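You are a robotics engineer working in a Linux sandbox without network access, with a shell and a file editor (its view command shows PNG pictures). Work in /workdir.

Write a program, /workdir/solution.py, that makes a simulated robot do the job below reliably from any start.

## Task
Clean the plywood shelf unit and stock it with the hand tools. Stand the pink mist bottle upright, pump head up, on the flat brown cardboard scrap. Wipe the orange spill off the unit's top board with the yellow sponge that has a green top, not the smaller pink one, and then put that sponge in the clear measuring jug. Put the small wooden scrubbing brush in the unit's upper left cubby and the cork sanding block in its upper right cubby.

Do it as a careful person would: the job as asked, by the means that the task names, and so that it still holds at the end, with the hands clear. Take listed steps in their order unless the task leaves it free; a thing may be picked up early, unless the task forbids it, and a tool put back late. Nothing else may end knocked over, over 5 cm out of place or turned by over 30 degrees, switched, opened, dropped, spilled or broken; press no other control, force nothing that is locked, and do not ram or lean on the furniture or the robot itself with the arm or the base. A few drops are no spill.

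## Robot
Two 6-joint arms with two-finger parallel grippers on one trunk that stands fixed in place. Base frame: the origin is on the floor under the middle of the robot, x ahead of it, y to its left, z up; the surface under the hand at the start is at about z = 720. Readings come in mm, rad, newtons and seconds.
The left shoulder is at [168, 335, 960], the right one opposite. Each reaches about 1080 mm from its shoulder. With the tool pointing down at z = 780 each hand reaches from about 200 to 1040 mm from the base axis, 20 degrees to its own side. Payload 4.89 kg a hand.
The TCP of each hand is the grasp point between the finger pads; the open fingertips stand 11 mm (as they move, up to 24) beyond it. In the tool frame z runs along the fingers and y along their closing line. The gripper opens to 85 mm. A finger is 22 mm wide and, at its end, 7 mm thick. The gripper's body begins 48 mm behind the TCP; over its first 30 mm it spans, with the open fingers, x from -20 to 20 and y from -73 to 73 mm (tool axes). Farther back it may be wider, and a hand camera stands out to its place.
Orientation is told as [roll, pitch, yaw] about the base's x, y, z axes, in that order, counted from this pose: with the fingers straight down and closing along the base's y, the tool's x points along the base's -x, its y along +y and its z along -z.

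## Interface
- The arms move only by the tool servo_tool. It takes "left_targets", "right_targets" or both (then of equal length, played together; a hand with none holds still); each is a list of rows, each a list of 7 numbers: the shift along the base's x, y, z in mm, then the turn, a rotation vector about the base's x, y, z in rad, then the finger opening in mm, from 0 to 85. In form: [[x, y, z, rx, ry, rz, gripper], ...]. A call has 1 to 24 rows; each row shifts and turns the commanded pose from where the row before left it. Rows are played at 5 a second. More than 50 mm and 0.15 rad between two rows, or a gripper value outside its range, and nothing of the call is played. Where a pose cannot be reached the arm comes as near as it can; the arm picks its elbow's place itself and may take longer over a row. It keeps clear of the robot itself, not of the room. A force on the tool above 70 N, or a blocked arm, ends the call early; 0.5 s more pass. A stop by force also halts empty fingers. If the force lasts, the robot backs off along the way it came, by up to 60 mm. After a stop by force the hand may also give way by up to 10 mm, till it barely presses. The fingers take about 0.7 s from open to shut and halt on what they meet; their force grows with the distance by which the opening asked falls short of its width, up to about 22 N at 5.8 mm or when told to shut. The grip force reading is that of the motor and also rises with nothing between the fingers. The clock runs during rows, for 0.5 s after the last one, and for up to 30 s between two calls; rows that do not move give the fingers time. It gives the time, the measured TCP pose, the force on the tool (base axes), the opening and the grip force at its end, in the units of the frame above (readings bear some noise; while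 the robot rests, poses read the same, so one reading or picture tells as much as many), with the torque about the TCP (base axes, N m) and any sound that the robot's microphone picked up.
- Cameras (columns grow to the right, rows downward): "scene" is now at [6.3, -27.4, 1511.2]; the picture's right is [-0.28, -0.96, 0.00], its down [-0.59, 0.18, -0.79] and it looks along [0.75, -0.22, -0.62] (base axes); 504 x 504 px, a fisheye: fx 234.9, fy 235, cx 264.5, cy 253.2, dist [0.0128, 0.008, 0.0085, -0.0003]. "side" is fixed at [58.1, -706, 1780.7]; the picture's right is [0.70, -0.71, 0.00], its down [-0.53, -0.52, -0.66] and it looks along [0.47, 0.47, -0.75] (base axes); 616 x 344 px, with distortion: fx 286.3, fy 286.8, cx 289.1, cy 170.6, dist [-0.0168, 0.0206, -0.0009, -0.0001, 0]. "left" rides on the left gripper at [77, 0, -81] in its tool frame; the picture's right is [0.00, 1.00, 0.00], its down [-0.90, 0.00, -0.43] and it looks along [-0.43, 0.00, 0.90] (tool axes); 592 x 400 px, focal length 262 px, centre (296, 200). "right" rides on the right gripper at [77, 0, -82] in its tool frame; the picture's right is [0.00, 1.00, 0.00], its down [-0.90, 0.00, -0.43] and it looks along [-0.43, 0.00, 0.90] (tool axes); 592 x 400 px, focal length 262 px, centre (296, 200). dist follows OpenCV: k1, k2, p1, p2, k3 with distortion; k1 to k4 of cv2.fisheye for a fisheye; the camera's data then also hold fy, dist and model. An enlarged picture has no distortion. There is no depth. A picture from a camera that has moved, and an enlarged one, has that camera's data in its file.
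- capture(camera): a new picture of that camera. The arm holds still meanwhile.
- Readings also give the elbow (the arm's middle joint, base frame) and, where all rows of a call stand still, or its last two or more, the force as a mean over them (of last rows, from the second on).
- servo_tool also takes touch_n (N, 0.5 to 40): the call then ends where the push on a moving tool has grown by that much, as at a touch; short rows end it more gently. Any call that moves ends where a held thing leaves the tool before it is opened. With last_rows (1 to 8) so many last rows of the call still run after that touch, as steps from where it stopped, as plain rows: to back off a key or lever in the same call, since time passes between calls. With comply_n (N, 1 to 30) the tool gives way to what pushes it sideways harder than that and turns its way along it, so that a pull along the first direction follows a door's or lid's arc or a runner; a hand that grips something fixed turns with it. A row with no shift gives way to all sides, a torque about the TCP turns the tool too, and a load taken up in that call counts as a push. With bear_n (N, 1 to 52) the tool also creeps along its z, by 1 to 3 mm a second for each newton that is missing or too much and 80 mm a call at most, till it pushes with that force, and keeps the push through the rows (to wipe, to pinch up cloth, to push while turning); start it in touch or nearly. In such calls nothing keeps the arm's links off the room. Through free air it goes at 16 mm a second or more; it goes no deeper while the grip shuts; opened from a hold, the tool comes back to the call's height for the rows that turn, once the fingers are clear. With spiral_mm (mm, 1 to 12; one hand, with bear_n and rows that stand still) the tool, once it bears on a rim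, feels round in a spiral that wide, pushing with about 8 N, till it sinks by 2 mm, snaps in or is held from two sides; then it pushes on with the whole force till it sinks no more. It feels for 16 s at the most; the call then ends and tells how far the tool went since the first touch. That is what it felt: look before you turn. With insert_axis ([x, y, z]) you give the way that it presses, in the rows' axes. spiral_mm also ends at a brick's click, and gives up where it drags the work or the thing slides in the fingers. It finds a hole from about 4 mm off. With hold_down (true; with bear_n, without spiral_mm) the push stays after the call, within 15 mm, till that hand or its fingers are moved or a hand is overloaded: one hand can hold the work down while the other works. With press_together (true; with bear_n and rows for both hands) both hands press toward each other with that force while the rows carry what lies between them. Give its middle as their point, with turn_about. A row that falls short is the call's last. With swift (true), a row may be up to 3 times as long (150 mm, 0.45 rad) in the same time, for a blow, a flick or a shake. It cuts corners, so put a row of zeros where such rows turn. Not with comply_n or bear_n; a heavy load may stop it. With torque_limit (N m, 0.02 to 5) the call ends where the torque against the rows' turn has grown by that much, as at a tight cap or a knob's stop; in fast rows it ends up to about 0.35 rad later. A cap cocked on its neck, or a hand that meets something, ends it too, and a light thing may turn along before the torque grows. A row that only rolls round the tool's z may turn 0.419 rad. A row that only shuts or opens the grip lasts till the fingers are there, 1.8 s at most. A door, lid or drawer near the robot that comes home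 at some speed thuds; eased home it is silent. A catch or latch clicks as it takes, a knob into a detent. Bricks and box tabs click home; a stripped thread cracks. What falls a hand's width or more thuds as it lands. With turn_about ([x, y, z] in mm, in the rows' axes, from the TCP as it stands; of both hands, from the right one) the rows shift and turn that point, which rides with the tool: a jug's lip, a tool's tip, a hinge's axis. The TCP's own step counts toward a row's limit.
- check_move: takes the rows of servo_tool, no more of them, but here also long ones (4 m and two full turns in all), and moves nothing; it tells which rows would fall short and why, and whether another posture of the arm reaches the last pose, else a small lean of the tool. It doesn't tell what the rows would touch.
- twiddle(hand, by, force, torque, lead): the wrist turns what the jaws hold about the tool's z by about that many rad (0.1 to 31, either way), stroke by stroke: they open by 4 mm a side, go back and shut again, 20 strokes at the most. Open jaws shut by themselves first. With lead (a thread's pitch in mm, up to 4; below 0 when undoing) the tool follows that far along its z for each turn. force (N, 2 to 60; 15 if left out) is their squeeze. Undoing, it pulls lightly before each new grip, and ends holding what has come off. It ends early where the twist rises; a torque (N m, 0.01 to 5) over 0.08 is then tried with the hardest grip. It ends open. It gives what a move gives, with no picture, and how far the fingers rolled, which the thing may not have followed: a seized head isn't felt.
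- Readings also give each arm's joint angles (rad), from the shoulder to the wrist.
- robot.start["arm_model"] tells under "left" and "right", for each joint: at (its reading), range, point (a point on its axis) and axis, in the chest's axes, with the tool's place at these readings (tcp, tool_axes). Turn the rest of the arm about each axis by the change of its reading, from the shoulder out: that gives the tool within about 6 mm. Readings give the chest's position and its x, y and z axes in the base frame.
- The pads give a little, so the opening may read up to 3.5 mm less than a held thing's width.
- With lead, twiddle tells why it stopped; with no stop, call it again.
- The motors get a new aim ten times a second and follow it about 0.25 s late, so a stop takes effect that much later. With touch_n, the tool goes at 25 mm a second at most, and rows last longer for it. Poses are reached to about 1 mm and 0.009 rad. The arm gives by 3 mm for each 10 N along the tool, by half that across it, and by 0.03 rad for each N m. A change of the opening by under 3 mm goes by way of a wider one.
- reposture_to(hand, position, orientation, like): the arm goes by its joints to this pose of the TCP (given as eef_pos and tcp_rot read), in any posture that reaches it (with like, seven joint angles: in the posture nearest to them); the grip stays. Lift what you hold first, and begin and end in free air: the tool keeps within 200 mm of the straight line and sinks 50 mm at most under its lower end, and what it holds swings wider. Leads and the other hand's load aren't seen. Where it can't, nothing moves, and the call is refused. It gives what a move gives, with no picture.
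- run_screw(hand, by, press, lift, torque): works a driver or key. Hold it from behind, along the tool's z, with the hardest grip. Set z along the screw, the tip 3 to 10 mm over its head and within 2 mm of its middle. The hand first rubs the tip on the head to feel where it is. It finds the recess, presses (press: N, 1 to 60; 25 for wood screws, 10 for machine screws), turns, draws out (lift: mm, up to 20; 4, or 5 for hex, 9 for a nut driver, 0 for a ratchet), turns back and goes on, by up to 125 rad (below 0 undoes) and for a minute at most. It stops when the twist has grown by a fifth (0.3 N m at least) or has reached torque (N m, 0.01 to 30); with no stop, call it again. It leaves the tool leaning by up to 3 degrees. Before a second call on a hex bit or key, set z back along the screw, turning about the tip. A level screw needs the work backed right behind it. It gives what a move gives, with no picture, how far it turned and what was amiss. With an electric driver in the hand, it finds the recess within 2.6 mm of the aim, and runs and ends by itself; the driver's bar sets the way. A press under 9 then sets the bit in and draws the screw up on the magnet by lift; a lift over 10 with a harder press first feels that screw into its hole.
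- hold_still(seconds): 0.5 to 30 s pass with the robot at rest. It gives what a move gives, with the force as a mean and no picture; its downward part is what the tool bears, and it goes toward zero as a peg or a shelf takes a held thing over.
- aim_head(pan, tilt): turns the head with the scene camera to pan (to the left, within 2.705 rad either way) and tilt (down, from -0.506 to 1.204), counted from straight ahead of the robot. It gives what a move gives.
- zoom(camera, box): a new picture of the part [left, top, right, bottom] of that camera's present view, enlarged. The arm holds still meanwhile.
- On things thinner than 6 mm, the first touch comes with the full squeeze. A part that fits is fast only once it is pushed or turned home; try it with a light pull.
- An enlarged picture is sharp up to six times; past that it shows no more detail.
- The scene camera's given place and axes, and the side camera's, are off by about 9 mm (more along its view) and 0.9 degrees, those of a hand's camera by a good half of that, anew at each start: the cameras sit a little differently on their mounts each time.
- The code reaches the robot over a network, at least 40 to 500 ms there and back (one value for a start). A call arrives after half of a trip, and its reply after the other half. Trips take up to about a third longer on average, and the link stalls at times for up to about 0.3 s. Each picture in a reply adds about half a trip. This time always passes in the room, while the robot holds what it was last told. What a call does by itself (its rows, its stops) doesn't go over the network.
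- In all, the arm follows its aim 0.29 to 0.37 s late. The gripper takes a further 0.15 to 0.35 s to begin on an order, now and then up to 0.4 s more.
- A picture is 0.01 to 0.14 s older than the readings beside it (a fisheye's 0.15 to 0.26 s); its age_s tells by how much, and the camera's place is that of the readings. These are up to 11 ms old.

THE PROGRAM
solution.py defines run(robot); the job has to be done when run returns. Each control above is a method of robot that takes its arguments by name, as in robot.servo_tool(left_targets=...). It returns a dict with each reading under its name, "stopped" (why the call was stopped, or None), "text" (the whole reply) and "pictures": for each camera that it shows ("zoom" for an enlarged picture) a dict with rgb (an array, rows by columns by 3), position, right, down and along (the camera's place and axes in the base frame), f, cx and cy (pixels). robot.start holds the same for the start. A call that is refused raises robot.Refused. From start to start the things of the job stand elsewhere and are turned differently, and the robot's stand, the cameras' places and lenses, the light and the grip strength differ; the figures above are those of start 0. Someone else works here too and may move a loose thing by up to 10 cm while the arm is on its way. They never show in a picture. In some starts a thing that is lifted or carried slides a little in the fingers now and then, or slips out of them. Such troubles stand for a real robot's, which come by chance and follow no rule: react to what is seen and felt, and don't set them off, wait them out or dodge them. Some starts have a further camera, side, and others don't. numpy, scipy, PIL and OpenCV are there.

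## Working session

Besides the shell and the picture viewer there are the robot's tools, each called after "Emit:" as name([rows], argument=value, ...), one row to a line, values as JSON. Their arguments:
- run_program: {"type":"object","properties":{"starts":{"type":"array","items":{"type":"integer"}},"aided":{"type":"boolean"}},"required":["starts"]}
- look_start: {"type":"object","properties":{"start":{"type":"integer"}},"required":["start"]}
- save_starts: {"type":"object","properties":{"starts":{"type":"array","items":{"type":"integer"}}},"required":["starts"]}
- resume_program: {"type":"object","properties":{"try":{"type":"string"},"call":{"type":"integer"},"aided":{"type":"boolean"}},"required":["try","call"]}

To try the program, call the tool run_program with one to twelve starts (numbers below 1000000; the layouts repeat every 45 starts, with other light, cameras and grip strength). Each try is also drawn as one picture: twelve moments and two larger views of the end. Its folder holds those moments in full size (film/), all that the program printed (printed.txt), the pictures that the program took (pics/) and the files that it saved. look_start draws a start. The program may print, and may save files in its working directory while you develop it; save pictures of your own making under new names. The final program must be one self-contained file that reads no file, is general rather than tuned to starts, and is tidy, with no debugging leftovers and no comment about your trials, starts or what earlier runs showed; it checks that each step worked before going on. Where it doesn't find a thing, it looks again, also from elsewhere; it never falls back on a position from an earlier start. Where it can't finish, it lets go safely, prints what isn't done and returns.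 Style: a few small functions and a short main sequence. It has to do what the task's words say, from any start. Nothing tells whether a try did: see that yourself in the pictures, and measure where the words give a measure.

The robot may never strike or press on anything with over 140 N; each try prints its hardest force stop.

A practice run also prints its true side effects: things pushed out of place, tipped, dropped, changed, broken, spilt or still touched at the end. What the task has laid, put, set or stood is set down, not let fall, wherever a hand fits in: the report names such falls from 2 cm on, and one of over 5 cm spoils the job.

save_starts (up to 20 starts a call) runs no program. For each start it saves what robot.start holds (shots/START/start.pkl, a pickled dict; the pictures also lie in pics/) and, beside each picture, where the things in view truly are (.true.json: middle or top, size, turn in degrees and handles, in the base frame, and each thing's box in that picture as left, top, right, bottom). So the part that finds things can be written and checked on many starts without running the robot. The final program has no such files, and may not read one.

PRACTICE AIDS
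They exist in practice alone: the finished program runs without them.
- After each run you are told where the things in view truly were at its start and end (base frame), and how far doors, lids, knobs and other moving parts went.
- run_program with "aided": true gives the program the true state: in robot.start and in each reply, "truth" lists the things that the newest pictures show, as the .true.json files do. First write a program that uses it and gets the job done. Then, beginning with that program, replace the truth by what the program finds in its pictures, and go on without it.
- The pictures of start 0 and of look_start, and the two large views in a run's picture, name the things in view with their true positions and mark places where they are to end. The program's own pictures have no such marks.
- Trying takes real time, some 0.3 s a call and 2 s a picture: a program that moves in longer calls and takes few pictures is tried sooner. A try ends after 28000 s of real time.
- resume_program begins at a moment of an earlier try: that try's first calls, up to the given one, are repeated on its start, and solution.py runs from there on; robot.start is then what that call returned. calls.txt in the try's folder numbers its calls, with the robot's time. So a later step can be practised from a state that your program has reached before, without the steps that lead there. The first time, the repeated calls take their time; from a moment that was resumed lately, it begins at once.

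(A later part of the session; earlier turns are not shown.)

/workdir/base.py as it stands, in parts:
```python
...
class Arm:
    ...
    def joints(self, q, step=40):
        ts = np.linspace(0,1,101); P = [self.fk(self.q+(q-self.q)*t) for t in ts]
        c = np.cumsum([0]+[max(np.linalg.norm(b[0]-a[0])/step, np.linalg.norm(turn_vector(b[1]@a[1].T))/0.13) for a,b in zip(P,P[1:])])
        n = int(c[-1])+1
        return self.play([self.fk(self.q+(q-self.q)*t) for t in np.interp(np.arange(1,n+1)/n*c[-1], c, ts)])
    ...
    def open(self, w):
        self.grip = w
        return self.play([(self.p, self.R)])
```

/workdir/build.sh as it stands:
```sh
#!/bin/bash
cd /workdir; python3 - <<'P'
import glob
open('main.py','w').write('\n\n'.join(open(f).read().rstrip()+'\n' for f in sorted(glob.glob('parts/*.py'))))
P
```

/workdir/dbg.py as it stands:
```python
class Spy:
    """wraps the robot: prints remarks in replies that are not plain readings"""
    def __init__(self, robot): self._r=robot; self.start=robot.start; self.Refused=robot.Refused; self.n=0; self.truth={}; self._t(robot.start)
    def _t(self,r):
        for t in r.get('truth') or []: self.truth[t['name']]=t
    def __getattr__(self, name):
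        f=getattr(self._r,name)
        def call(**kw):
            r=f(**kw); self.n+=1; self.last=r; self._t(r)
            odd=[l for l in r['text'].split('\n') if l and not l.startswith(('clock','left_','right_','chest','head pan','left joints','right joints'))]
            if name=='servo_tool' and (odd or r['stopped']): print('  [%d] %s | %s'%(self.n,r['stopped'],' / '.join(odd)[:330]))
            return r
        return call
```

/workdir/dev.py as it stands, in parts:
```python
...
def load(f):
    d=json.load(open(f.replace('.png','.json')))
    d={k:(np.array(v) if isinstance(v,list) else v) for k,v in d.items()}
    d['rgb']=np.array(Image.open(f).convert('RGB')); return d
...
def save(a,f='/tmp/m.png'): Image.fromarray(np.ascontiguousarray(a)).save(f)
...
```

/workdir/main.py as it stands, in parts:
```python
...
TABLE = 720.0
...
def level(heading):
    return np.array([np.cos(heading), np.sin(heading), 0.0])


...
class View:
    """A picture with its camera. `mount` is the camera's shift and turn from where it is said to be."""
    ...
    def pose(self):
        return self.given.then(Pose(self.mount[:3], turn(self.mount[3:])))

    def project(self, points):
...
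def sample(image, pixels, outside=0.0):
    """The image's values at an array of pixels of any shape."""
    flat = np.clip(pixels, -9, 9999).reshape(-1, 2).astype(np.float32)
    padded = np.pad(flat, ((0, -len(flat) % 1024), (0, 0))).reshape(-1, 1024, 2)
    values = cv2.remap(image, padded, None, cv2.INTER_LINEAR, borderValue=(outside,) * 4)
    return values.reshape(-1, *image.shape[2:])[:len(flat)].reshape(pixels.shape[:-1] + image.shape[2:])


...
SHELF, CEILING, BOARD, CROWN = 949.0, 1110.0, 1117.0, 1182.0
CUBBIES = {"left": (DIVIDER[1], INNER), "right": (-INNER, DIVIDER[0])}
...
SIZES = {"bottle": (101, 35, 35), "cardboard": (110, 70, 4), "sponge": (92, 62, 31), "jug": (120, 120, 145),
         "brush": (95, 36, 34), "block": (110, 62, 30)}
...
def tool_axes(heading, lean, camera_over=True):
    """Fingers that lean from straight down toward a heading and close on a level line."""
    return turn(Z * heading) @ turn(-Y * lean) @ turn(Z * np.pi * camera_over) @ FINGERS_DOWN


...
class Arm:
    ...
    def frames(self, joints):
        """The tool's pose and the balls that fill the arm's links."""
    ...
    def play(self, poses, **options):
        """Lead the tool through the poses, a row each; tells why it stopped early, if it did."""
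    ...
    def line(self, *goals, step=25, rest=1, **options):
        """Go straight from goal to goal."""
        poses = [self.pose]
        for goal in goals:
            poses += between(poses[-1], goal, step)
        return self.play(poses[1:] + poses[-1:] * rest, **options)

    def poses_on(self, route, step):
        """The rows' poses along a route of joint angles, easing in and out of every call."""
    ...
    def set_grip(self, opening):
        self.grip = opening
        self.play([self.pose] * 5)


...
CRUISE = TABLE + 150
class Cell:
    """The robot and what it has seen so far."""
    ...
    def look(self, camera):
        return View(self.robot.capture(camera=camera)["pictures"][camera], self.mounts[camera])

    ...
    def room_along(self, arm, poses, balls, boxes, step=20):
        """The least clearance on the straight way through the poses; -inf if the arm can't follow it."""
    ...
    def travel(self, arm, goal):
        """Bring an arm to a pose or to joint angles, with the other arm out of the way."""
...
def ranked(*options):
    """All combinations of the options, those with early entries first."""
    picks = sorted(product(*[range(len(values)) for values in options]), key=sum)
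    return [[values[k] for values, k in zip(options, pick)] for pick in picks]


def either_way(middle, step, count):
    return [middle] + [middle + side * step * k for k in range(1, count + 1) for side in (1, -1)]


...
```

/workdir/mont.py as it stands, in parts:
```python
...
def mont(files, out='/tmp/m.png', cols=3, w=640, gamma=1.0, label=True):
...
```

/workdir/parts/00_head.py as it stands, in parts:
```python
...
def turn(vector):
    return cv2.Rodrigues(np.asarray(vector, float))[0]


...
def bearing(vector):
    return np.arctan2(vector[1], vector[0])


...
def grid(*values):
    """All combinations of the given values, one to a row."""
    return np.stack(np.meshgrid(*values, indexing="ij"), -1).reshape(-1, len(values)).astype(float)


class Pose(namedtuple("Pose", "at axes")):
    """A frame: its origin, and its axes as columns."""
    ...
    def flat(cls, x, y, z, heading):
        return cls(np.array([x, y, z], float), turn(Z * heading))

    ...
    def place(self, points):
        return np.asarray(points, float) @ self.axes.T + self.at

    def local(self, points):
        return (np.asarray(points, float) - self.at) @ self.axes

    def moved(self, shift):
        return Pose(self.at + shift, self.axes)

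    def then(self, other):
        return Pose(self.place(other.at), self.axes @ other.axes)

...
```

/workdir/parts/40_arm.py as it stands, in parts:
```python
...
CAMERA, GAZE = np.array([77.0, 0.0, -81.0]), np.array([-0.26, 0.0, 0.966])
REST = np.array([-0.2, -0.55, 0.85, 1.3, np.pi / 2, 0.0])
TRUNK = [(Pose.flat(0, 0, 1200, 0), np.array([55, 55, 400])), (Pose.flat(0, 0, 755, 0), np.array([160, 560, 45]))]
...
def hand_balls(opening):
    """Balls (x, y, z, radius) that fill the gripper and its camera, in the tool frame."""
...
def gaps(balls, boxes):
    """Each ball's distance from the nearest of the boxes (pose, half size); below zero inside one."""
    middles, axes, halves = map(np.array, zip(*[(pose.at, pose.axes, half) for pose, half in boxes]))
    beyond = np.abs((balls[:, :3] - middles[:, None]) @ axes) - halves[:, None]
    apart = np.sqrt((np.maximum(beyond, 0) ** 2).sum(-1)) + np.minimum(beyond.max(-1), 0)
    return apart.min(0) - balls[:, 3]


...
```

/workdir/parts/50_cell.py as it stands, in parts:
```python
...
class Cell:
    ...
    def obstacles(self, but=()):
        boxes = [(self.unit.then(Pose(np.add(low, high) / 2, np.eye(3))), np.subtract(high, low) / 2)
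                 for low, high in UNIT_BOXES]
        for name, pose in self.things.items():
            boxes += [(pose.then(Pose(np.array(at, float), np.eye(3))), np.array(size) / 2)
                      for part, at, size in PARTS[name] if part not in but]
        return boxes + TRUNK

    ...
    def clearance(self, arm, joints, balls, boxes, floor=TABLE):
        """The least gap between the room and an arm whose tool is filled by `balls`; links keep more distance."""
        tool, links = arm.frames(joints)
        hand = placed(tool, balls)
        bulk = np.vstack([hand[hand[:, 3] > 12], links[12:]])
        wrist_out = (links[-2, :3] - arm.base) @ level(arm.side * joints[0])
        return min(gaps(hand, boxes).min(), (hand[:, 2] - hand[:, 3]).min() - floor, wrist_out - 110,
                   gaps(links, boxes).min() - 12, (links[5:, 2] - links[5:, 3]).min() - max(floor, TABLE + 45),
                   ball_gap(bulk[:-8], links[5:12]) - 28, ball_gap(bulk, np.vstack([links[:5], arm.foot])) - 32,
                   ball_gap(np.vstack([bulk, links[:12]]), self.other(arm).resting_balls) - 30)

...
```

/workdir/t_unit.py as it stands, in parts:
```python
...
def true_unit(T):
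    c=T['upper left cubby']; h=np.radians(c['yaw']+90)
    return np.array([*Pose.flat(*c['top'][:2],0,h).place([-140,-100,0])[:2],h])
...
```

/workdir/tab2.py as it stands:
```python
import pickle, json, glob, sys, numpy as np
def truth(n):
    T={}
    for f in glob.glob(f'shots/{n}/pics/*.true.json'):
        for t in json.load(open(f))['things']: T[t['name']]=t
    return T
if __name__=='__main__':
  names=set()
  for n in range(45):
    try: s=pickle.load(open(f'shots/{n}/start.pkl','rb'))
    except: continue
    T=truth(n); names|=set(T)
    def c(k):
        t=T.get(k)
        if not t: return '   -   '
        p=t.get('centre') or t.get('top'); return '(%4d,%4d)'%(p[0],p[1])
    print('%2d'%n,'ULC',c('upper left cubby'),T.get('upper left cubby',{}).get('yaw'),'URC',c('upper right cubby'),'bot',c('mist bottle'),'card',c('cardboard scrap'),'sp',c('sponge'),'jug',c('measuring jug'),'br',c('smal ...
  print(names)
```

```bash
cd /workdir && cat > t_rest.py <<'E'
from t_unit import *
import main
class R:
    def __init__(s,n): s.start=pickle.load(open(f'shots/{n}/start.pkl','rb'))
if __name__=='__main__':
  for n in range(30):
    c=Cell(R(n)); out=[]
    for a in c.arms:
        tool,links=a.frames(a.joints)
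        out.append(str(a.joints.round(2).tolist())+' %d'%((links[-2,:3]-a.base)@level(a.side*a.joints[0])))
    u=true_unit(truth(n))
    print(n,*out,u.round(2))
E
python3 t_rest.py | cut -c1-170
```

```text
0 [-0.9, -0.3, 1.48, 1.18, 1.57, -0.9] 338 [0.31, -0.22, 1.22, 1.0, 1.57, 0.31] 335 [850. -13.   0.]
1 [0.36, -0.22, 1.35, 1.12, 1.57, 0.36] 358 [0.43, -0.14, 1.25, 1.12, 1.57, 0.43] 395 [900. -13.   0.]
2 [0.23, -0.13, 1.36, 1.23, 1.57, 0.23] 412 [0.31, -0.28, 1.4, 1.12, 1.57, 0.31] 335 [900. -13.   0.]
3 [0.66, 0.16, 0.98, 1.13, 1.57, 0.66] 521 [-0.6, -0.26, 1.46, 1.2, 1.57, -0.6] 353 [ 627.29 -574.72   -0.79]
4 [0.74, 0.25, 0.88, 1.13, 1.57, 0.74] 559 [-0.54, -0.38, 1.53, 1.15, 1.57, -0.54] 300 [ 769.29 -786.72   -0.79]
5 [-0.78, -0.54, 1.53, 0.99, 1.57, -0.77] 210 [0.75, 0.23, 0.97, 1.21, 1.57, 0.75] 564 [6.4472e+02 9.1029e+02 7.9000e-01]
6 [0.37, -0.17, 1.21, 1.04, 1.57, 0.37] 366 [0.44, -0.13, 1.26, 1.14, 1.57, 0.44] 402 [850.  37.   0.]
7 [-0.43, -0.57, 1.51, 0.94, 1.57, -0.43] 189 [0.67, 0.19, 0.88, 1.07, 1.57, 0.67] 523 [700. 487.   0.]
8 [0.21, -0.15, 1.37, 1.22, 1.57, 0.21] 404 [0.4, -0.21, 1.42, 1.21, 1.57, 0.4] 378 [850. -13.   0.]
9 [0.42, -0.18, 1.4, 1.22, 1.57, 0.42] 390 [0.4, -0.15, 1.23, 1.09, 1.57, 0.4] 383 [900. -13.   0.]
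10 [0.45, -0.08, 1.13, 1.05, 1.57, 0.45] 406 [0.32, -0.21, 1.21, 1.0, 1.57, 0.32] 341 [900. -13.   0.]
11 [-0.04, -0.29, 1.27, 0.98, 1.57, -0.04] 303 [0.59, 0.03, 1.2, 1.23, 1.57, 0.59] 482 [900. 187.   0.]
12 [-0.96, -0.28, 1.38, 1.1, 1.57, -0.96] 334 [0.16, -0.2, 1.42, 1.21, 1.57, 0.16] 380 [850.  37.   0.]
13 [-0.53, -0.55, 1.38, 0.83, 1.57, -0.53] 166 [0.69, 0.16, 1.07, 1.22, 1.57, 0.69] 533 [8.5772e+02 5.5729e+02 7.9000e-01]
14 [0.43, -0.13, 1.23, 1.11, 1.57, 0.43] 396 [0.4, -0.2, 1.41, 1.21, 1.57, 0.4] 382 [850.  37.   0.]
15 [-0.77, -0.26, 1.45, 1.2, 1.57, -0.77] 356 [0.71, 0.19, 1.03, 1.22, 1.57, 0.71] 546 [715.72 627.29   0.79]
16 [-0.22, -0.42, 1.35, 0.94, 1.57, -0.22] 243 [0.7, 0.17, 1.04, 1.22, 1.57, 0.7] 540 [680.72 662.29   0.79]
17 [0.39, -0.13, 1.14, 1.01, 1.57, 0.39] 377 [0.17, -0.19, 1.4, 1.22, 1.57, 0.17] 387 [900. -13.   0.]
18 [0.45, -0.1, 1.23, 1.12, 1.57, 0.45] 408 [0.37, -0.2, 1.29, 1.1, 1.57, 0.37] 366 [900. -13.   0.]
19 [0.4, -0.16, 1.26, 1.1, 1.57, 0.4] 381 [0.39, -0.2, 1.34, 1.14, 1.57, 0.39] 374 [850.  37.   0.]
20 [-0.64, -0.26, 1.45, 1.2, 1.57, -0.64] 357 [0.67, 0.21, 0.84, 1.04, 1.57, 0.67] 525 [715.72 557.29   0.79]
21 [-0.03, -0.31, 1.36, 1.04, 1.57, -0.03] 307 [0.61, 0.08, 1.08, 1.16, 1.57, 0.61] 492 [800. 187.   0.]
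22 [-0.06, -0.34, 1.38, 1.04, 1.57, -0.06] 298 [0.56, -0.0, 1.24, 1.24, 1.57, 0.56] 468 [800. 187.   0.]
23 [-0.11, -0.52, 1.29, 0.78, 1.57, -0.11] 164 [0.7, 0.17, 1.04, 1.22, 1.57, 0.7] 540 [715.72 486.29   0.79]
24 [0.13, -0.22, 1.43, 1.21, 1.57, 0.13] 371 [0.45, -0.09, 1.16, 1.07, 1.57, 0.45] 406 [850.  37.   0.]
25 [0.34, -0.25, 1.38, 1.13, 1.57, 0.34] 350 [0.21, -0.15, 1.37, 1.22, 1.57, 0.21] 406 [900. -13.   0.]
26 [0.38, -0.19, 1.31, 1.12, 1.57, 0.38] 372 [0.42, -0.14, 1.25, 1.11, 1.57, 0.42] 391 [850.  37.   0.]
27 [-0.62, -0.51, 1.59, 1.09, 1.57, -0.62] 240 [0.7, 0.17, 1.04, 1.22, 1.57, 0.7] 541 [645.72 415.29   0.79]
28 [-0.25, -0.44, 1.38, 0.94, 1.57, -0.25] 236 [0.74, 0.22, 0.99, 1.21, 1.57, 0.74] 560 [644.72 627.29   0.79]
29 [-0.04, -0.34, 1.42, 1.08, 1.57, -0.04] 301 [0.5, -0.08, 1.31, 1.23, 1.57, 0.5] 434 [900. 187.   0.]
```

```bash
cd /workdir && python3 - <<'E'
import re
p='parts/40_arm.py'; s=open(p).read()
s=s.replace("REST = np.array([-0.2, -0.55, 0.85, 1.3, np.pi / 2, 0.0])","REST = np.array([-0.1, -0.22, 0.8, 0.58, np.pi / 2, 0.0])")
open(p,'w').write(s)
p='parts/50_cell.py'; s=open(p).read()
s=s.replace("""        wrist_out = (links[-2, :3] - arm.base) @ level(arm.side * joints[0])
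        return min(gaps(hand, boxes).min(), (hand[:, 2] - hand[:, 3]).min() - floor, wrist_out - 110,
""","""        if (links[-2, :3] - arm.base) @ level(arm.side * joints[0]) < 130:
            return -np.inf
        return min(gaps(hand, boxes).min(), (hand[:, 2] - hand[:, 3]).min() - floor,
""")
open(p,'w').write(s)
E
./build.sh; cp exp_survey.py solution.py; python3 - <<'E'
import sys; sys.path.insert(0,'/workdir')
import os; os.chdir('/workdir')
from t_rest import *
for n in range(30):
    c=Cell(R(n)); u=true_unit(truth(n)); c.unit=Pose.flat(u[0],u[1],0,u[2]); o=[]
    for a in c.arms:
        b=c.obstacles()
        o.append(round(min(c.clearance(a,a.joints+(REST-a.joints)*t,hand_balls(85),b) for t in np.linspace(0,1,20))))
    print(n,o,end=' ')
E
```

```text
0 [59, 59] 1 [59, 59] 2 [59, 59] 3 [59, 59] 4 [59, 59] 5 [40, 59] 6 [59, 59] 7 [59, 59] 8 [59, 59] 9 [59, 59] 10 [59, 59] 11 [59, 59] 12 [59, 59] 13 [59, 59] 14 [59, 59] 15 [59, 59] 16 [59, 59] 17 [59, 59] 18 [59, 59] 19 [59, 59] 20 [59, 59] 21 [59, 59] 22 [59, 59] 23 [59, 59] 24 [59, 59] 25 [59, 59] 26 [59, 59] 27 [59, 59] 28 [59, 59] 29 [59, 59] 
```

Emit:
run_program(starts=[4,7,16,11], aided=true)

```text
start 4: the program ran to its end; ended at 66 s after 40 calls; force stops 0; side effects: sponge was laid on the spill, not wiped over it; picture: runs/013_start4/film.png
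truly, at the start (base frame, mm): mist bottle middle [919.0, -734.0, 966.0], turned -136.0 degrees; cardboard scrap middle [675.0, -432.0, 722.0], turned 148.0 degrees; sponge middle [269.0, -745.0, 736.0]; measuring jug middle [57.0, -820.0, 792.0], turned -119.0 degrees; small scrubbing brush middle [566.0, -538.0, 737.0], turned -174.0 degrees; upper left cubby top [939.0, -815.0, 949.0], turned -135.0 degrees; sanding block middle [381.0, -461.0, 735.0], turned -142.0 degrees; upper right cubby top [795.0, -959.0, 949.0], turned -135.0 degrees
truly, at the end (base frame, mm): mist bottle middle [919.0, -734.0, 966.0], turned -136.0 degrees; cardboard scrap middle [675.0, -432.0, 722.0], turned 148.0 degrees; sponge middle [269.0, -745.0, 736.0]; measuring jug middle [57.0, -820.0, 792.0], turned -119.0 degrees; small scrubbing brush middle [566.0, -538.0, 737.0], turned -174.0 degrees; upper left cubby top [939.0, -815.0, 949.0], turned -135.0 degrees; sanding block middle [381.0, -461.0, 735.0], turned -142.0 degrees; upper right cubby top [795.0, -959.0, 949.0], turned -135.0 degrees
truly, parts that move: mist button slides from 0 (shut) to 5 (open) mm: -0 at the start, -0 to -0 on the way, -0 at the end
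unit [ 765.456302   -798.90669218    0.        ] -0.7931193120684609
left 3 [ 768.45933228 -785.23917849    0.        ] -0.7823121417175096
right 5 [ 769.66383887 -786.43857798    0.        ] -0.7832765216927129
{'scene': [-1.1, 2.5, -4.8, 1.1, -0.4, -0.4], 'left': [1.5, -1.3, 3.4, -0.2, -0.5, -0.4], 'right': [-1.1, -4.7, -2.1, -0.5, 0.3, -0.4]} 2.6658187300000002

start 7: the program ran to its end; ended at 64 s after 40 calls; force stops 0; side effects: sponge was laid on the spill, not wiped over it; picture: runs/013_start7/film.png
truly, at the start (base frame, mm): mist bottle middle [769.0, 631.0, 966.0], turned -91.0 degrees; cardboard scrap middle [285.0, 911.0, 722.0], turned 161.0 degrees; sponge middle [459.0, 256.0, 736.0]; measuring jug middle [258.0, 52.0, 792.0], turned 32.0 degrees; small scrubbing brush middle [375.0, 629.0, 737.0], turned -1.0 degrees; upper left cubby top [840.0, 587.0, 949.0], turned -90.0 degrees; sanding block middle [453.0, 439.0, 735.0], turned -31.0 degrees; upper right cubby top [840.0, 384.0, 949.0], turned -90.0 degrees
truly, at the end (base frame, mm): mist bottle middle [769.0, 631.0, 966.0], turned -91.0 degrees; cardboard scrap middle [285.0, 911.0, 722.0], turned 161.0 degrees; sponge middle [459.0, 256.0, 736.0]; measuring jug middle [258.0, 52.0, 792.0], turned 32.0 degrees; small scrubbing brush middle [375.0, 629.0, 737.0], turned -1.0 degrees; upper left cubby top [840.0, 587.0, 949.0], turned -90.0 degrees; sanding block middle [453.0, 439.0, 735.0], turned -31.0 degrees; upper right cubby top [840.0, 384.0, 949.0], turned -90.0 degrees
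truly, parts that move: mist button slides from 0 (shut) to 5 (open) mm: -0 at the start, -0 to -0 on the way, -0 at the end
unit [696.88368188 483.21149289   0.        ] 0.005741477594363011
left 3 [701.33073218 487.51359664   0.        ] 0.006942936455758866
right 5 [702.03207871 487.74885518   0.        ] 0.007861476725805361
{'scene': [0.9, -2.9, 6.1, 0.1, 0.3, -0.7], 'left': [5.4, -7.0, -9.7, 0.2, -0.2, 0.4], 'right': [4.3, -3.6, 5.8, 0.8, -0.0, -0.3]} 2.304333838

start 16: the program ran to its end; ended at 64 s after 41 calls; force stops 0; side effects: sponge was laid on the spill, not wiped over it; picture: runs/013_start16/film.png
truly, at the start (base frame, mm): mist bottle middle [628.0, 813.0, 966.0], turned -46.0 degrees; cardboard scrap middle [111.0, 694.0, 722.0], turned -126.0 degrees; sponge middle [689.0, 372.0, 736.0]; measuring jug middle [685.0, -24.0, 792.0], turned -85.0 degrees; small scrubbing brush middle [371.0, 421.0, 737.0], turned 84.0 degrees; upper left cubby top [709.0, 832.0, 949.0], turned -45.0 degrees; sanding block middle [502.0, 371.0, 735.0], turned -145.0 degrees; upper right cubby top [853.0, 689.0, 949.0], turned -45.0 degrees
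truly, at the end (base frame, mm): mist bottle middle [628.0, 813.0, 966.0], turned -46.0 degrees; cardboard scrap middle [111.0, 694.0, 722.0], turned -126.0 degrees; sponge middle [689.0, 372.0, 736.0]; measuring jug middle [685.0, -24.0, 792.0], turned -85.0 degrees; small scrubbing brush middle [371.0, 421.0, 737.0], turned 84.0 degrees; upper left cubby top [709.0, 832.0, 949.0], turned -45.0 degrees; sanding block middle [502.0, 371.0, 735.0], turned -145.0 degrees; upper right cubby top [853.0, 689.0, 949.0], turned -45.0 degrees
truly, parts that move: mist button slides from 0 (shut) to 5 (open) mm: -0 at the start, -0 to -0 on the way, -0 at the end
unit [681.14080562 666.76673259   0.        ] 0.7883189003466755
left 3 [680.4458316  663.56093931   0.        ] 0.7919111615817905
right 5 [680.60467621 663.98071918   0.        ] 0.7927747784548093
{'scene': [5.5, -4.0, -5.1, -0.4, 0.0, -0.5], 'left': [-3.9, -3.7, 0.2, 0.1, 0.9, -0.4], 'right': [3.3, 2.8, 1.5, 0.1, 0.1, 0.1]} 3.300678132

start 11: the program ran to its end; ended at 57 s after 40 calls; force stops 0; side effects: sponge was laid on the spill, not wiped over it; picture: runs/013_start11/film.png
truly, at the start (base frame, mm): mist bottle middle [969.0, 331.0, 966.0], turned -91.0 degrees; cardboard scrap middle [535.0, 584.0, 722.0], turned -158.0 degrees; sponge middle [444.0, -216.0, 736.0]; measuring jug middle [432.0, -360.0, 792.0], turned 16.0 degrees; small scrubbing brush middle [378.0, 275.0, 737.0], turned -33.0 degrees; upper left cubby top [1040.0, 287.0, 949.0], turned -90.0 degrees; sanding block middle [480.0, 159.0, 735.0], turned 39.0 degrees; upper right cubby top [1040.0, 84.0, 949.0], turned -90.0 degrees
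truly, at the end (base frame, mm): mist bottle middle [969.0, 331.0, 966.0], turned -91.0 degrees; cardboard scrap middle [535.0, 584.0, 722.0], turned -158.0 degrees; sponge middle [444.0, -216.0, 736.0]; measuring jug middle [432.0, -360.0, 792.0], turned 16.0 degrees; small scrubbing brush middle [378.0, 275.0, 737.0], turned -33.0 degrees; upper left cubby top [1040.0, 287.0, 949.0], turned -90.0 degrees; sanding block middle [480.0, 159.0, 735.0], turned 39.0 degrees; upper right cubby top [1040.0, 84.0, 949.0], turned -90.0 degrees
truly, parts that move: mist button slides from 0 (shut) to 5 (open) mm: -0 at the start, -0 to -0 on the way, -0 at the end
unit [898.81511683 190.97376908   0.        ] -0.002154109303761557
left 3 [899.59810449 187.21619411   0.        ] 0.0038990094578645433
right 5 [900.91794808 187.55836546   0.        ] 0.0024515349821955775
{'scene': [7.5, -1.1, 0.7, -0.8, 0.2, -0.8], 'left': [-0.3, -10.7, -13.5, -0.4, 0.2, -0.1], 'right': [2.0, 1.2, 9.9, -0.3, -0.0, 0.9]} 2.015421963
```

```bash
cd /workdir && python3 - <<'E'
import pickle; from mont import mont
ims=[]
for n in (4,7,16):
    r=pickle.load(open(f'runs/013_start{n}/rec.pkl','rb'))
    ims+=[x['pic']['rgb'] for x in r['rec'] if x['tag']=='top']
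mont(ims,cols=4,w=480,gamma=0.8)
E
```

```text
(no output)
```

View /tmp/m.png

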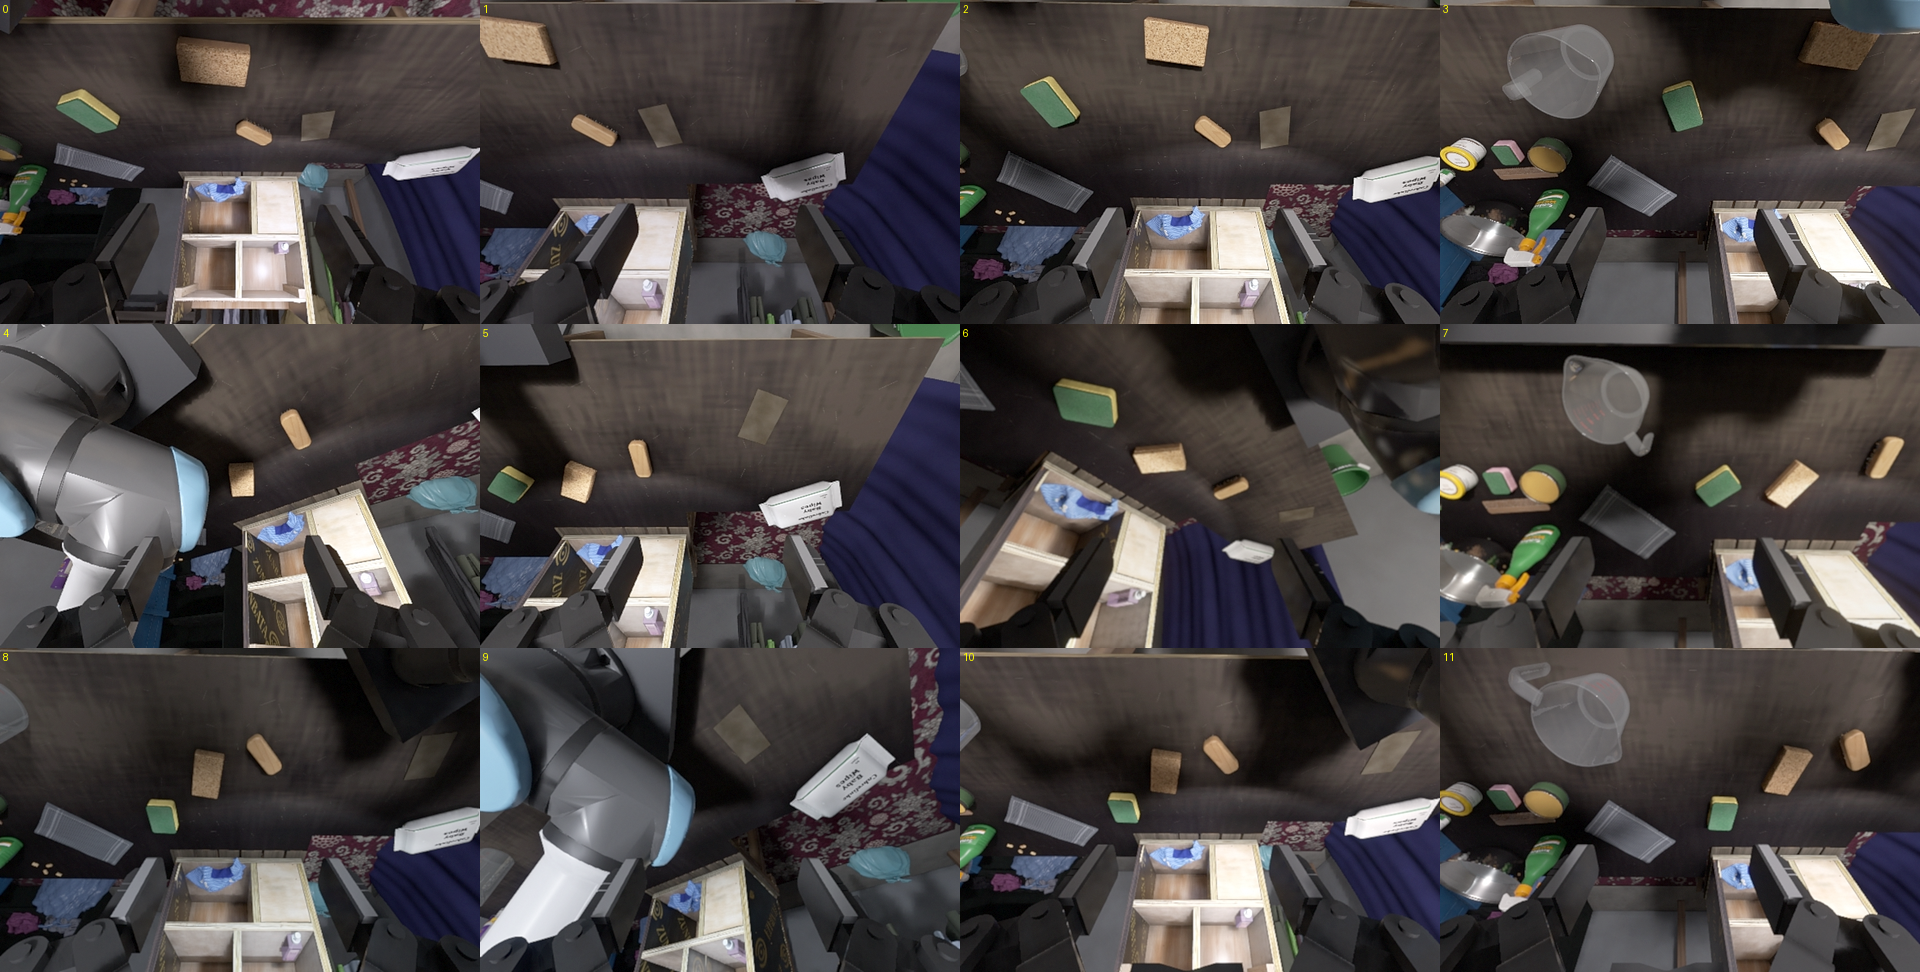

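```bash
cd /workdir && cat > t_ortho.py <<'E'
from t_unit import *
def ortho(view,U,z=TABLE,res=2.0):
    u=np.arange(350,-700,-res); v=np.arange(900,-1000,-res)
    P=grid(u,v,[z]).reshape(len(u),len(v),3)
    return sample(view.rgb,view.project(U.place(P)))
if __name__=='__main__':
  r=pickle.load(open('runs/013_start16/rec.pkl','rb')); U=Pose(*r['unit'])
  tops=[View(x['pic'],r['mounts'][x['cam']]) for x in r['rec'] if x['tag']=='top']
  a=ortho(tops[2],U); b=ortho(tops[3],U); a[:,520:]=b[:,520:]
  a=(255*(a/255)**.7).astype(np.uint8); a=cv2.resize(a,None,fx=2,fy=2)
  col={'cardboard scrap':(255,128,0),'sponge':(0,255,0),'measuring jug':(0,255,255),'small scrubbing brush':(255,0,255),'sanding block':(255,255,0)}
  for n in range(30):
    T=truth(n); t=true_unit(T); V=Pose.flat(t[0],t[1],0,t[2])
    for k,c in col.items():
        if k in T:
            p=V.local(T[k]['centre']); cv2.circle(a,(int(900-p[1]),int(350-p[0])),6,c,-1)
    for s in (1,-1):
        p=V.local([60,420*s,0]); cv2.circle(a,(int(900-p[1]),int(350-p[0])),4,(255,0,0) if s>0 else (0,0,255),-1)
  save(a)
E
python3 t_ortho.py
```

```text
(no output)
```

View /tmp/m.png

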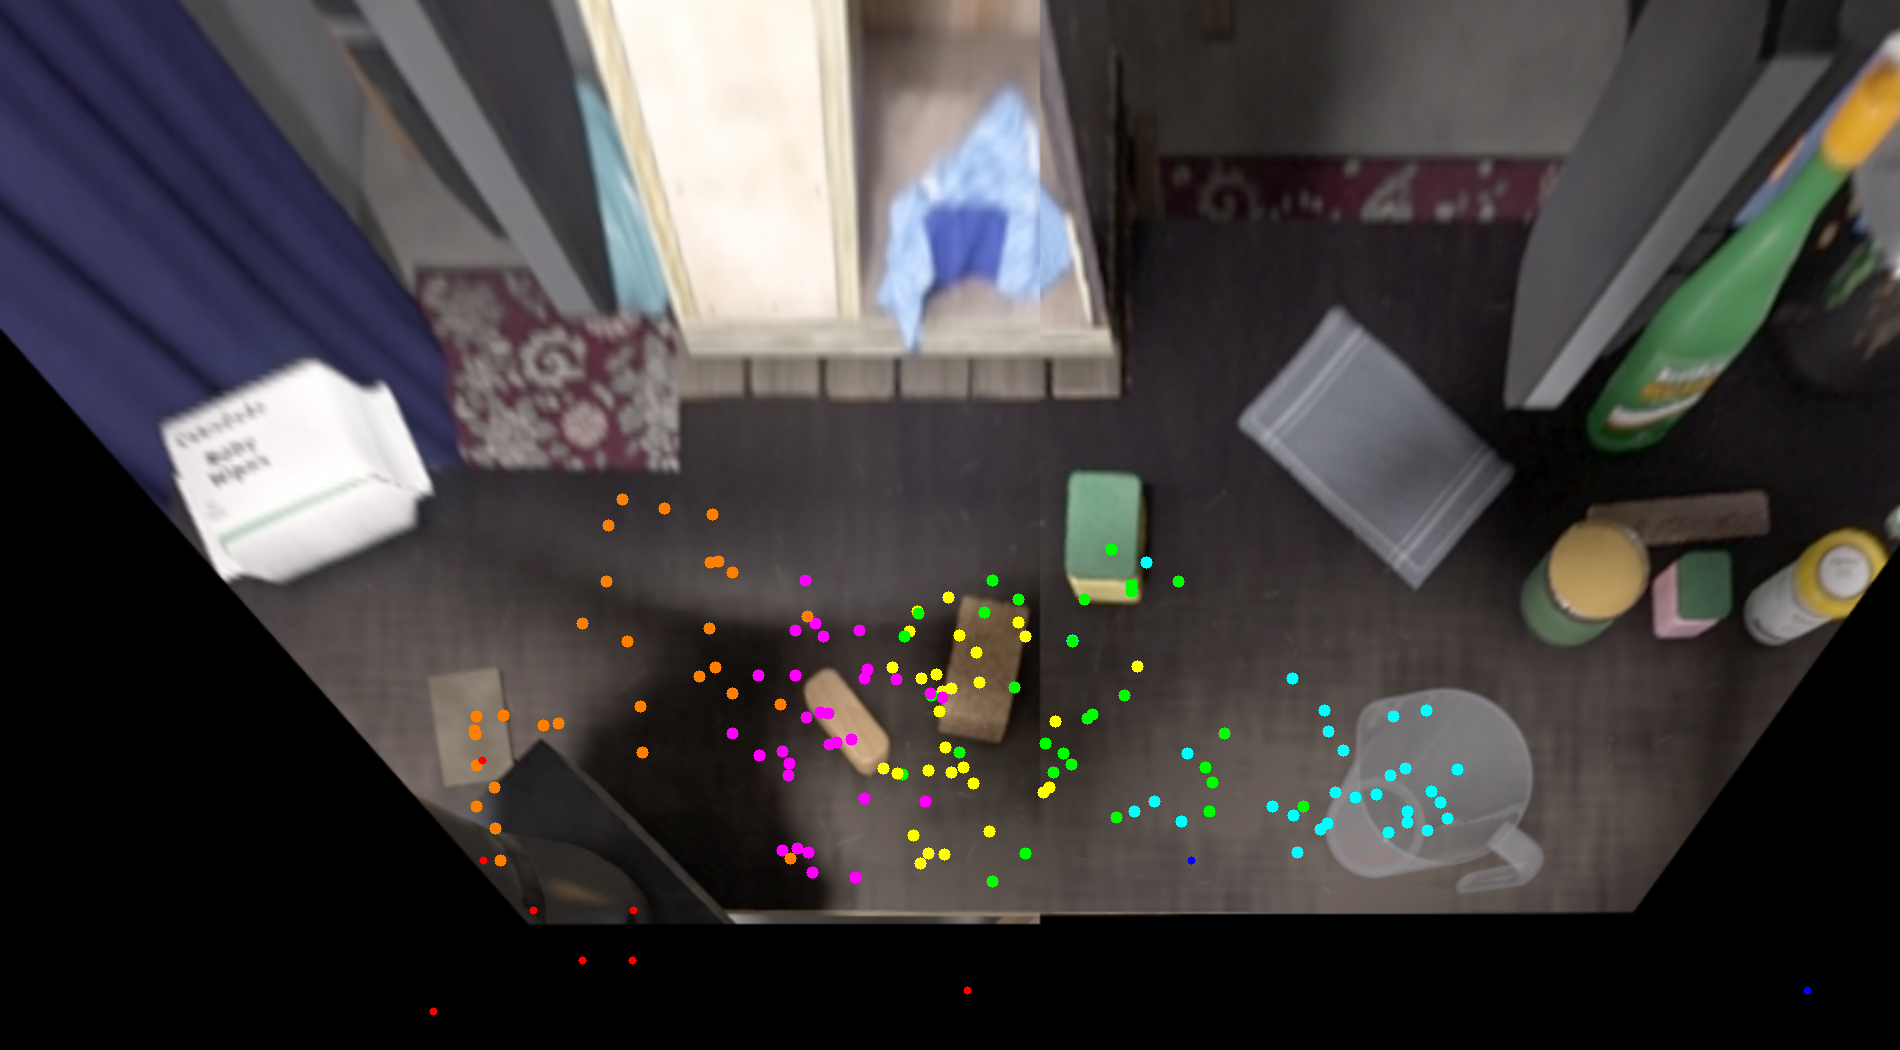

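```bash
cd /workdir && cat > parts/70_plans.py <<'E'
# ---------------------------------------------------------------- planning grips and ways
# A grip is the tool's pose in the thing's frame. A way is a list of the thing's poses, from free air to its place.

def backed(pose, by):
    return pose.moved(-by * pose.axes[:, 2])


def grips_on(name, offsets, leans, camera_over=(False,), ends=(0, np.pi)):
    """Grips across a lying thing, `offset` short of its middle, with the fingers as low as they can go."""
    _, width, height = SIZES[name]
    grips = []
    for offset, lean, over in ranked(offsets, leans, camera_over):
        for end in ends:
            axes, balls = tool_axes(end, lean, over), hand_balls(width)
            lowest = (balls[:, :3] @ axes[2] - balls[:, 3]).min()
            grips.append(Pose(-offset * level(end) + Z * (2.5 - lowest - height / 2), axes))
    return grips


def filling(name, grip):
    """Balls that fill a held thing, in the tool frame."""
    radius = min(SIZES[name]) / 2
    spans = [np.linspace(radius - size / 2, size / 2 - radius, int(size / radius) - 1) for size in SIZES[name]]
    middles = grip.local(grid(*spans))
    return np.column_stack([middles, np.full(len(middles), radius)])


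def wide_for(name):
    return min(85, SIZES[name][1] + 24)


def hovering(pose, balls):
    """The pose, raised to cruising height if it's lower."""
    lowest = (pose.place(balls[:, :3])[:, 2] - balls[:, 3]).min()
    return pose.moved(Z * max(0, CRUISE + 25 - lowest))


def way_in(name, grasp):
    """The tool's poses from free air to a grasp."""
    return [hovering(backed(grasp, 130), hand_balls(85)), backed(grasp, 60), grasp]


def best(options, room, enough=12, least=2):
    """The first option with enough room, else the roomiest that will do, else None."""
    choice = None
    for option in options:
        gap = room(option)
        if gap >= enough:
            return option
        if gap > least:
            choice, least = option, gap
    return choice


def room_on(cell, arm, name, grip, way):
    balls = np.vstack([hand_balls(wide_for(name)), filling(name, grip)])
    return cell.room_along(arm, [pose.then(grip) for pose in way], balls, cell.obstacles(but=[name]), 40)
E
./build.sh; cat > t_feas.py <<'E'
from t_rest import *
NAMES={'bottle':'mist bottle','cardboard':'cardboard scrap','sponge':'sponge','jug':'measuring jug','brush':'small scrubbing brush','block':'sanding block'}
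def true_pose(name,t):
    c=np.array(t['centre'],float)
    if name=='sponge':
        k=np.array(t['corners']); a,b=k[1]-k[0],k[2]-k[1]
        h=bearing(a if np.linalg.norm(a[:2])>np.linalg.norm(b[:2]) else b); return Pose.flat(*c,h)
    h=np.radians(t['yaw'])
    if name=='bottle': return Pose.flat(*c,h+np.pi/2)
    if name=='jug': return Pose.flat(*(c-15*level(h)),h)
    return Pose.flat(*c,h)
def true_cell(n):
    c=Cell(R(n)); T=truth(n); u=true_unit(T); c.unit=Pose.flat(u[0],u[1],0,u[2])
    c.things={k:true_pose(k,T[v]) for k,v in NAMES.items() if v in T}
    return c
if __name__=='__main__':
  for n in range(30):
    c=true_cell(n); out=[]
    for name,side in (('brush','left'),('block','right')):
        s=''
        for a in c.arms:
            gs=grips_on(name,[18],[.78]); 
            g=[c.room_along(a,way_in(name,c.things[name].then(x).moved(Z*12)),hand_balls(85),c.obstacles(but=[name]),40) for x in gs]
            H=SIZES[name][2]/2; v=np.mean(CUBBIES[side])
            w=max(room_on(c,a,name,gs[0],[c.unit.then(Pose.flat(*(np.array([68,v,SHELF+H+up])-back*level(yaw)),yaw)) for back,up in ((170,30),(60,16),(0,8))]) for yaw in (0,.2,-.2,.4,-.4))
            s+=' %s g%4.0f,%4.0f p%4.0f'%(a.name[0],*g,w)
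        out.append(s)
    s=''
    for a in c.arms:
        gs=grips_on('sponge',[22],[.9,.78],[True])[:2]+grips_on('sponge',[22],[.78])
        g=[c.room_along(a,way_in('sponge',c.things['sponge'].then(x).moved(Z*12)),hand_balls(85),c.obstacles(but=['sponge']),40) for x in gs]
        w=[max(room_on(c,a,'sponge',gs[k],[c.unit.then(Pose.flat(u,v,BOARD+30,yaw)) for u,v in ((30,-50),(30,50),(90,50),(90,-50))]) for yaw in either_way(0,.25,4)) for k in (0,2)]
        j=max(room_on(c,a,'sponge',gs[0],[Pose(c.things['jug'].at+Z*up,turn(Z*h)@turn(Y*1.2)) for up in (200,140)]) for h in either_way(0,.5,6))
        s+=' %s g%4.0f,%4.0f w%4.0f,%4.0f j%4.0f'%(a.name[0],max(g[:2]),max(g[2:]),*w,j)
    print('%2d'%n,' |'.join(out+[s]).replace('-inf','   x'))
E
time python3 t_feas.py
```

```text
 0  l g  23,  19 p  -1 r g   x,  19 p  -1 | l g  -9,  -6 p   8 r g  -9,  -6 p   8 | l g   6,  18 w  14,  14 j   x r g  20,  20 w  14,  14 j  24
 1  l g  23,  -2 p  -1 r g  -3,  -2 p  -1 | l g   x,  -6 p   1 r g -31,  -6 p   8 | l g  11,  -2 w   x,   x j   x r g  -1,   5 w  14,   x j  24
 2  l g  23,  17 p  -1 r g   x,  18 p  -1 | l g  -4, -10 p   1 r g  -4, -19 p   8 | l g   1,  -4 w   x,   x j   x r g  20,  20 w  14,   x j  24
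 3  l g   x,  -6 p   x r g   2,  19 p  -1 | l g   x,  13 p   x r g   6,  13 p   8 | l g   x, -48 w   x,   x j   x r g   9,   x w  14,  14 j  24
 4  l g   x,   x p   x r g  23,  -2 p  -0 | l g  20,   x p   x r g  20, -20 p   8 | l g   x,   x w   x,   x j   x r g  16,  20 w  14,  14 j  24
 5  l g  -2,  13 p  -1 r g   x,   x p   x | l g   9,  20 p   8 r g   x,  -1 p   x | l g  20,  20 w  14,  14 j  24 r g  -7, -12 w   x,   x j  24
 6  l g  -2,  23 p  -1 r g  -2,   x p  -1 | l g -30, -20 p   8 r g -78, -20 p   8 | l g -46, -26 w  14,  14 j  24 r g -26,   1 w  14,  14 j  24
 7  l g  -6, -23 p  -1 r g   x,   x p   x | l g  -9, -62 p   8 r g   x,   x p  -8 | l g  20,  20 w  14,  14 j  24 r g  20,  20 w   x,   x j  24
 8  l g  23,   2 p  -1 r g   x,   2 p  -1 | l g  -9, -24 p   8 r g  -9, -12 p   8 | l g   x,  -4 w  14,  14 j -10 r g  12,  12 w  14,  14 j  24
 9  l g   1,  23 p  -1 r g -34,  23 p  -1 | l g  20,  18 p   1 r g   x,  10 p   8 | l g  20,  20 w   x,   x j   x r g  19,  20 w  14,   x j  24
10  l g  23,  12 p  -1 r g   x,  23 p  -1 | l g  17,   x p   1 r g  17,  20 p   8 | l g  -2,  20 w   x,   x j   x r g  15,  20 w  14,   x j  24
11  l g   x,  -2 p  -1 r g -93,  -2 p   x | l g  20,  20 p   8 r g  20,   x p   8 | l g -13,  -9 w  14,  14 j  24 r g  -1,  -6 w   x,   x j  24
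12  l g  23,  23 p  -1 r g  23,   5 p  -1 | l g -12,  20 p   8 r g -14,  20 p   8 | l g  -6, -12 w  14,  14 j   x r g  20,  20 w  14,  14 j  24
13  l g  23,   x p  -1 r g   x,   x p   x | l g  -9,  20 p   8 r g   x,  20 p   x | l g -12, -14 w  14,  14 j  24 r g   x,   x w   x,   x j   x
14  l g  23,  23 p  -1 r g   x,  23 p  -1 | l g   x,  20 p   8 r g  20,  20 p   8 | l g  12,   1 w  14,  14 j  13 r g  12,   1 w  14,  14 j  24
15  l g   x,  -2 p  -1 r g -78,   x p   x | l g -10,  15 p   8 r g -10,   x p   x | l g  -8, -20 w  14,  14 j  24 r g  -8, -20 w   x,   x j  24
16  l g  17,  23 p  -1 r g   2,   x p   x | l g -12,  20 p   8 r g   x, -17 p   x | l g  14,  20 w  14,  14 j  24 r g   x, -18 w   x,   x j  24
17  l g  23,  17 p  -1 r g   x, -20 p  -1 | l g   x, -13 p   1 r g   9,  -1 p   8 | l g   4,   2 w   x,   x j  24 r g -23, -17 w  14,   x j  24
18  l g  23,  12 p  -1 r g   x,  12 p  -1 | l g   x,  11 p   1 r g  20,  11 p   8 | l g  13,  20 w   x,   x j   x r g  20,  20 w  14,   x j  24
19  l g  20,  23 p  -1 r g  23,   x p  -1 | l g  -6,  20 p   8 r g -24,   x p   8 | l g  20,  20 w  14,  14 j  24 r g  20, -18 w  14,  14 j  24
20  l g  23,   x p  -0 r g  23,   x p   x | l g  20,  -7 p   8 r g   x,  -7 p   x | l g  20,  20 w  14,  14 j  24 r g  -2,  13 w   x,   x j  24
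21  l g  23,  23 p  -1 r g  23,   x p  -1 | l g  20,  20 p   8 r g  -4,   x p   8 | l g   3,   x w  14,  14 j  24 r g   3,  20 w   x,   x j  24
22  l g  -2, -33 p  -1 r g  -2,   x p  -1 | l g -60,  20 p   8 r g -34,  20 p   8 | l g  20,  20 w  14,  14 j  24 r g  -7,  -8 w   x,   x j  24
23  l g -16,  -1 p  -1 r g -31,  -1 p   x | l g  -3,   x p   8 r g  -3,   x p   x | l g  -2,  20 w  14,  14 j  24 r g  20,  20 w   x,   x j  24
24  l g   x,   x p  -1 r g -67,  -2 p  -1 | l g  16, -20 p   8 r g  16, -20 p   8 | l g   x,   3 w  14,  14 j  24 r g  20,  19 w  14,  14 j  24
25  l g  -2,  23 p  -1 r g  -2,  12 p  -1 | l g  16, -25 p   1 r g -25,   x p   8 | l g  19,  20 w   x,   x j  12 r g   5,  20 w  14,   x j  24
26  l g  23,  -2 p  -1 r g   x, -10 p  -1 | l g -18,  20 p   8 r g -23,   x p   8 | l g  20,  20 w  14,  14 j  11 r g  10,  20 w  14,  14 j  24
27  l g   x,   x p  -1 r g  23,-116 p  -1 | l g -20,   x p   8 r g -20, -56 p  -8 | l g   1,  19 w  14,  14 j  24 r g -15, -20 w   x,   x j  24
28  l g  10,  -2 p  -1 r g   x, -15 p   x | l g   0,   x p   8 r g   0,   x p   x | l g  15,   9 w  14,  14 j  24 r g -29, -25 w   x,   x j  24
29  l g  10,   x p  -1 r g -31,   x p   x | l g  20,  20 p   8 r g -10,   x p   8 | l g  -1,  20 w  14,  14 j  24 r g  15,  20 w   x,   x j  24
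real	0m10.502s
user	0m10.374s
sys	0m0.115s
```

```bash
cd /workdir && cat >> parts/70_plans.py <<'E'


def way_for(cell, arm, name, grip, ways):
    return best(ways, lambda way: room_on(cell, arm, name, grip, way), enough=7)


def grip_for(cell, name, pose, choices):
    """The first of the choices (arm, grip) that has room to grasp the thing at this pose."""
    def room(choice):
        arm, grip = choice
        way = [step.moved(Z * 10) for step in way_in(pose.then(grip))]
        return cell.room_along(arm, way, hand_balls(wide_for(name)), cell.obstacles(but=[name]), 40)

    return best(choices, room, least=6)
E
sed -i 's/def way_in(name, grasp)/def way_in(grasp)/; s/Z \* (2.5 - lowest/Z * (3.5 - lowest/' parts/70_plans.py; ./build.sh
cat > exp_sponge.py <<'E'
import sys, time; sys.path.insert(0,'/workdir')
from main import *
from dbg import Spy
from t_feas import true_pose, NAMES, true_unit
def run(robot):
    robot=Spy(robot); cell=Cell(robot)
    for arm in cell.arms: arm.play(arm.poses_on([REST],45))
    cell.look('scene'); T=robot.truth; print(list(T))
    u=true_unit(T); cell.unit=Pose.flat(u[0],u[1],0,u[2])
    cell.things={k:true_pose(k,T[v]) for k,v in NAMES.items() if v in T}
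    arm=cell.arms[1]
    grips=grips_on('sponge',[20],[.85],[True])
    _,grip=grip_for(cell,'sponge',cell.things['sponge'],[(arm,g) for g in grips])
    way=way_in(cell.things['sponge'].then(grip))
    cell.travel(arm,way[0]); cell.look('right'); arm.line(way[1]); cell.look('right'); arm.line(way[2],touch_n=8); cell.look('right')
    for o in (62,55,45,30,0):
        arm.set_grip(o); print(o,arm.opening,robot.last['right_grip_force'],arm.force)
    cell.look('right'); robot.capture(camera='side'); print(robot.truth['sponge'])
    arm.line(way[2].moved(Z*40),way[0]); cell.look('right'); print(robot.truth['sponge'],arm.opening)
    del cell.things['sponge']; arm.load=filling('sponge',grip)
    top=cell.unit.then(Pose.flat(57,-60,BOARD+15.5,0))
    cell.travel(arm,top.moved(Z*90-X*40).then(grip)); cell.look('right'); print(robot.truth.keys())
    arm.line(top.moved(Z*10).then(grip))
    print(arm.line(top.moved(-Z*15).then(grip),step=1.5,touch_n=3),arm.pose.at-top.then(grip).at,arm.force); cell.look('right')
E
cp exp_sponge.py solution.py
```

```text
(no output)
```

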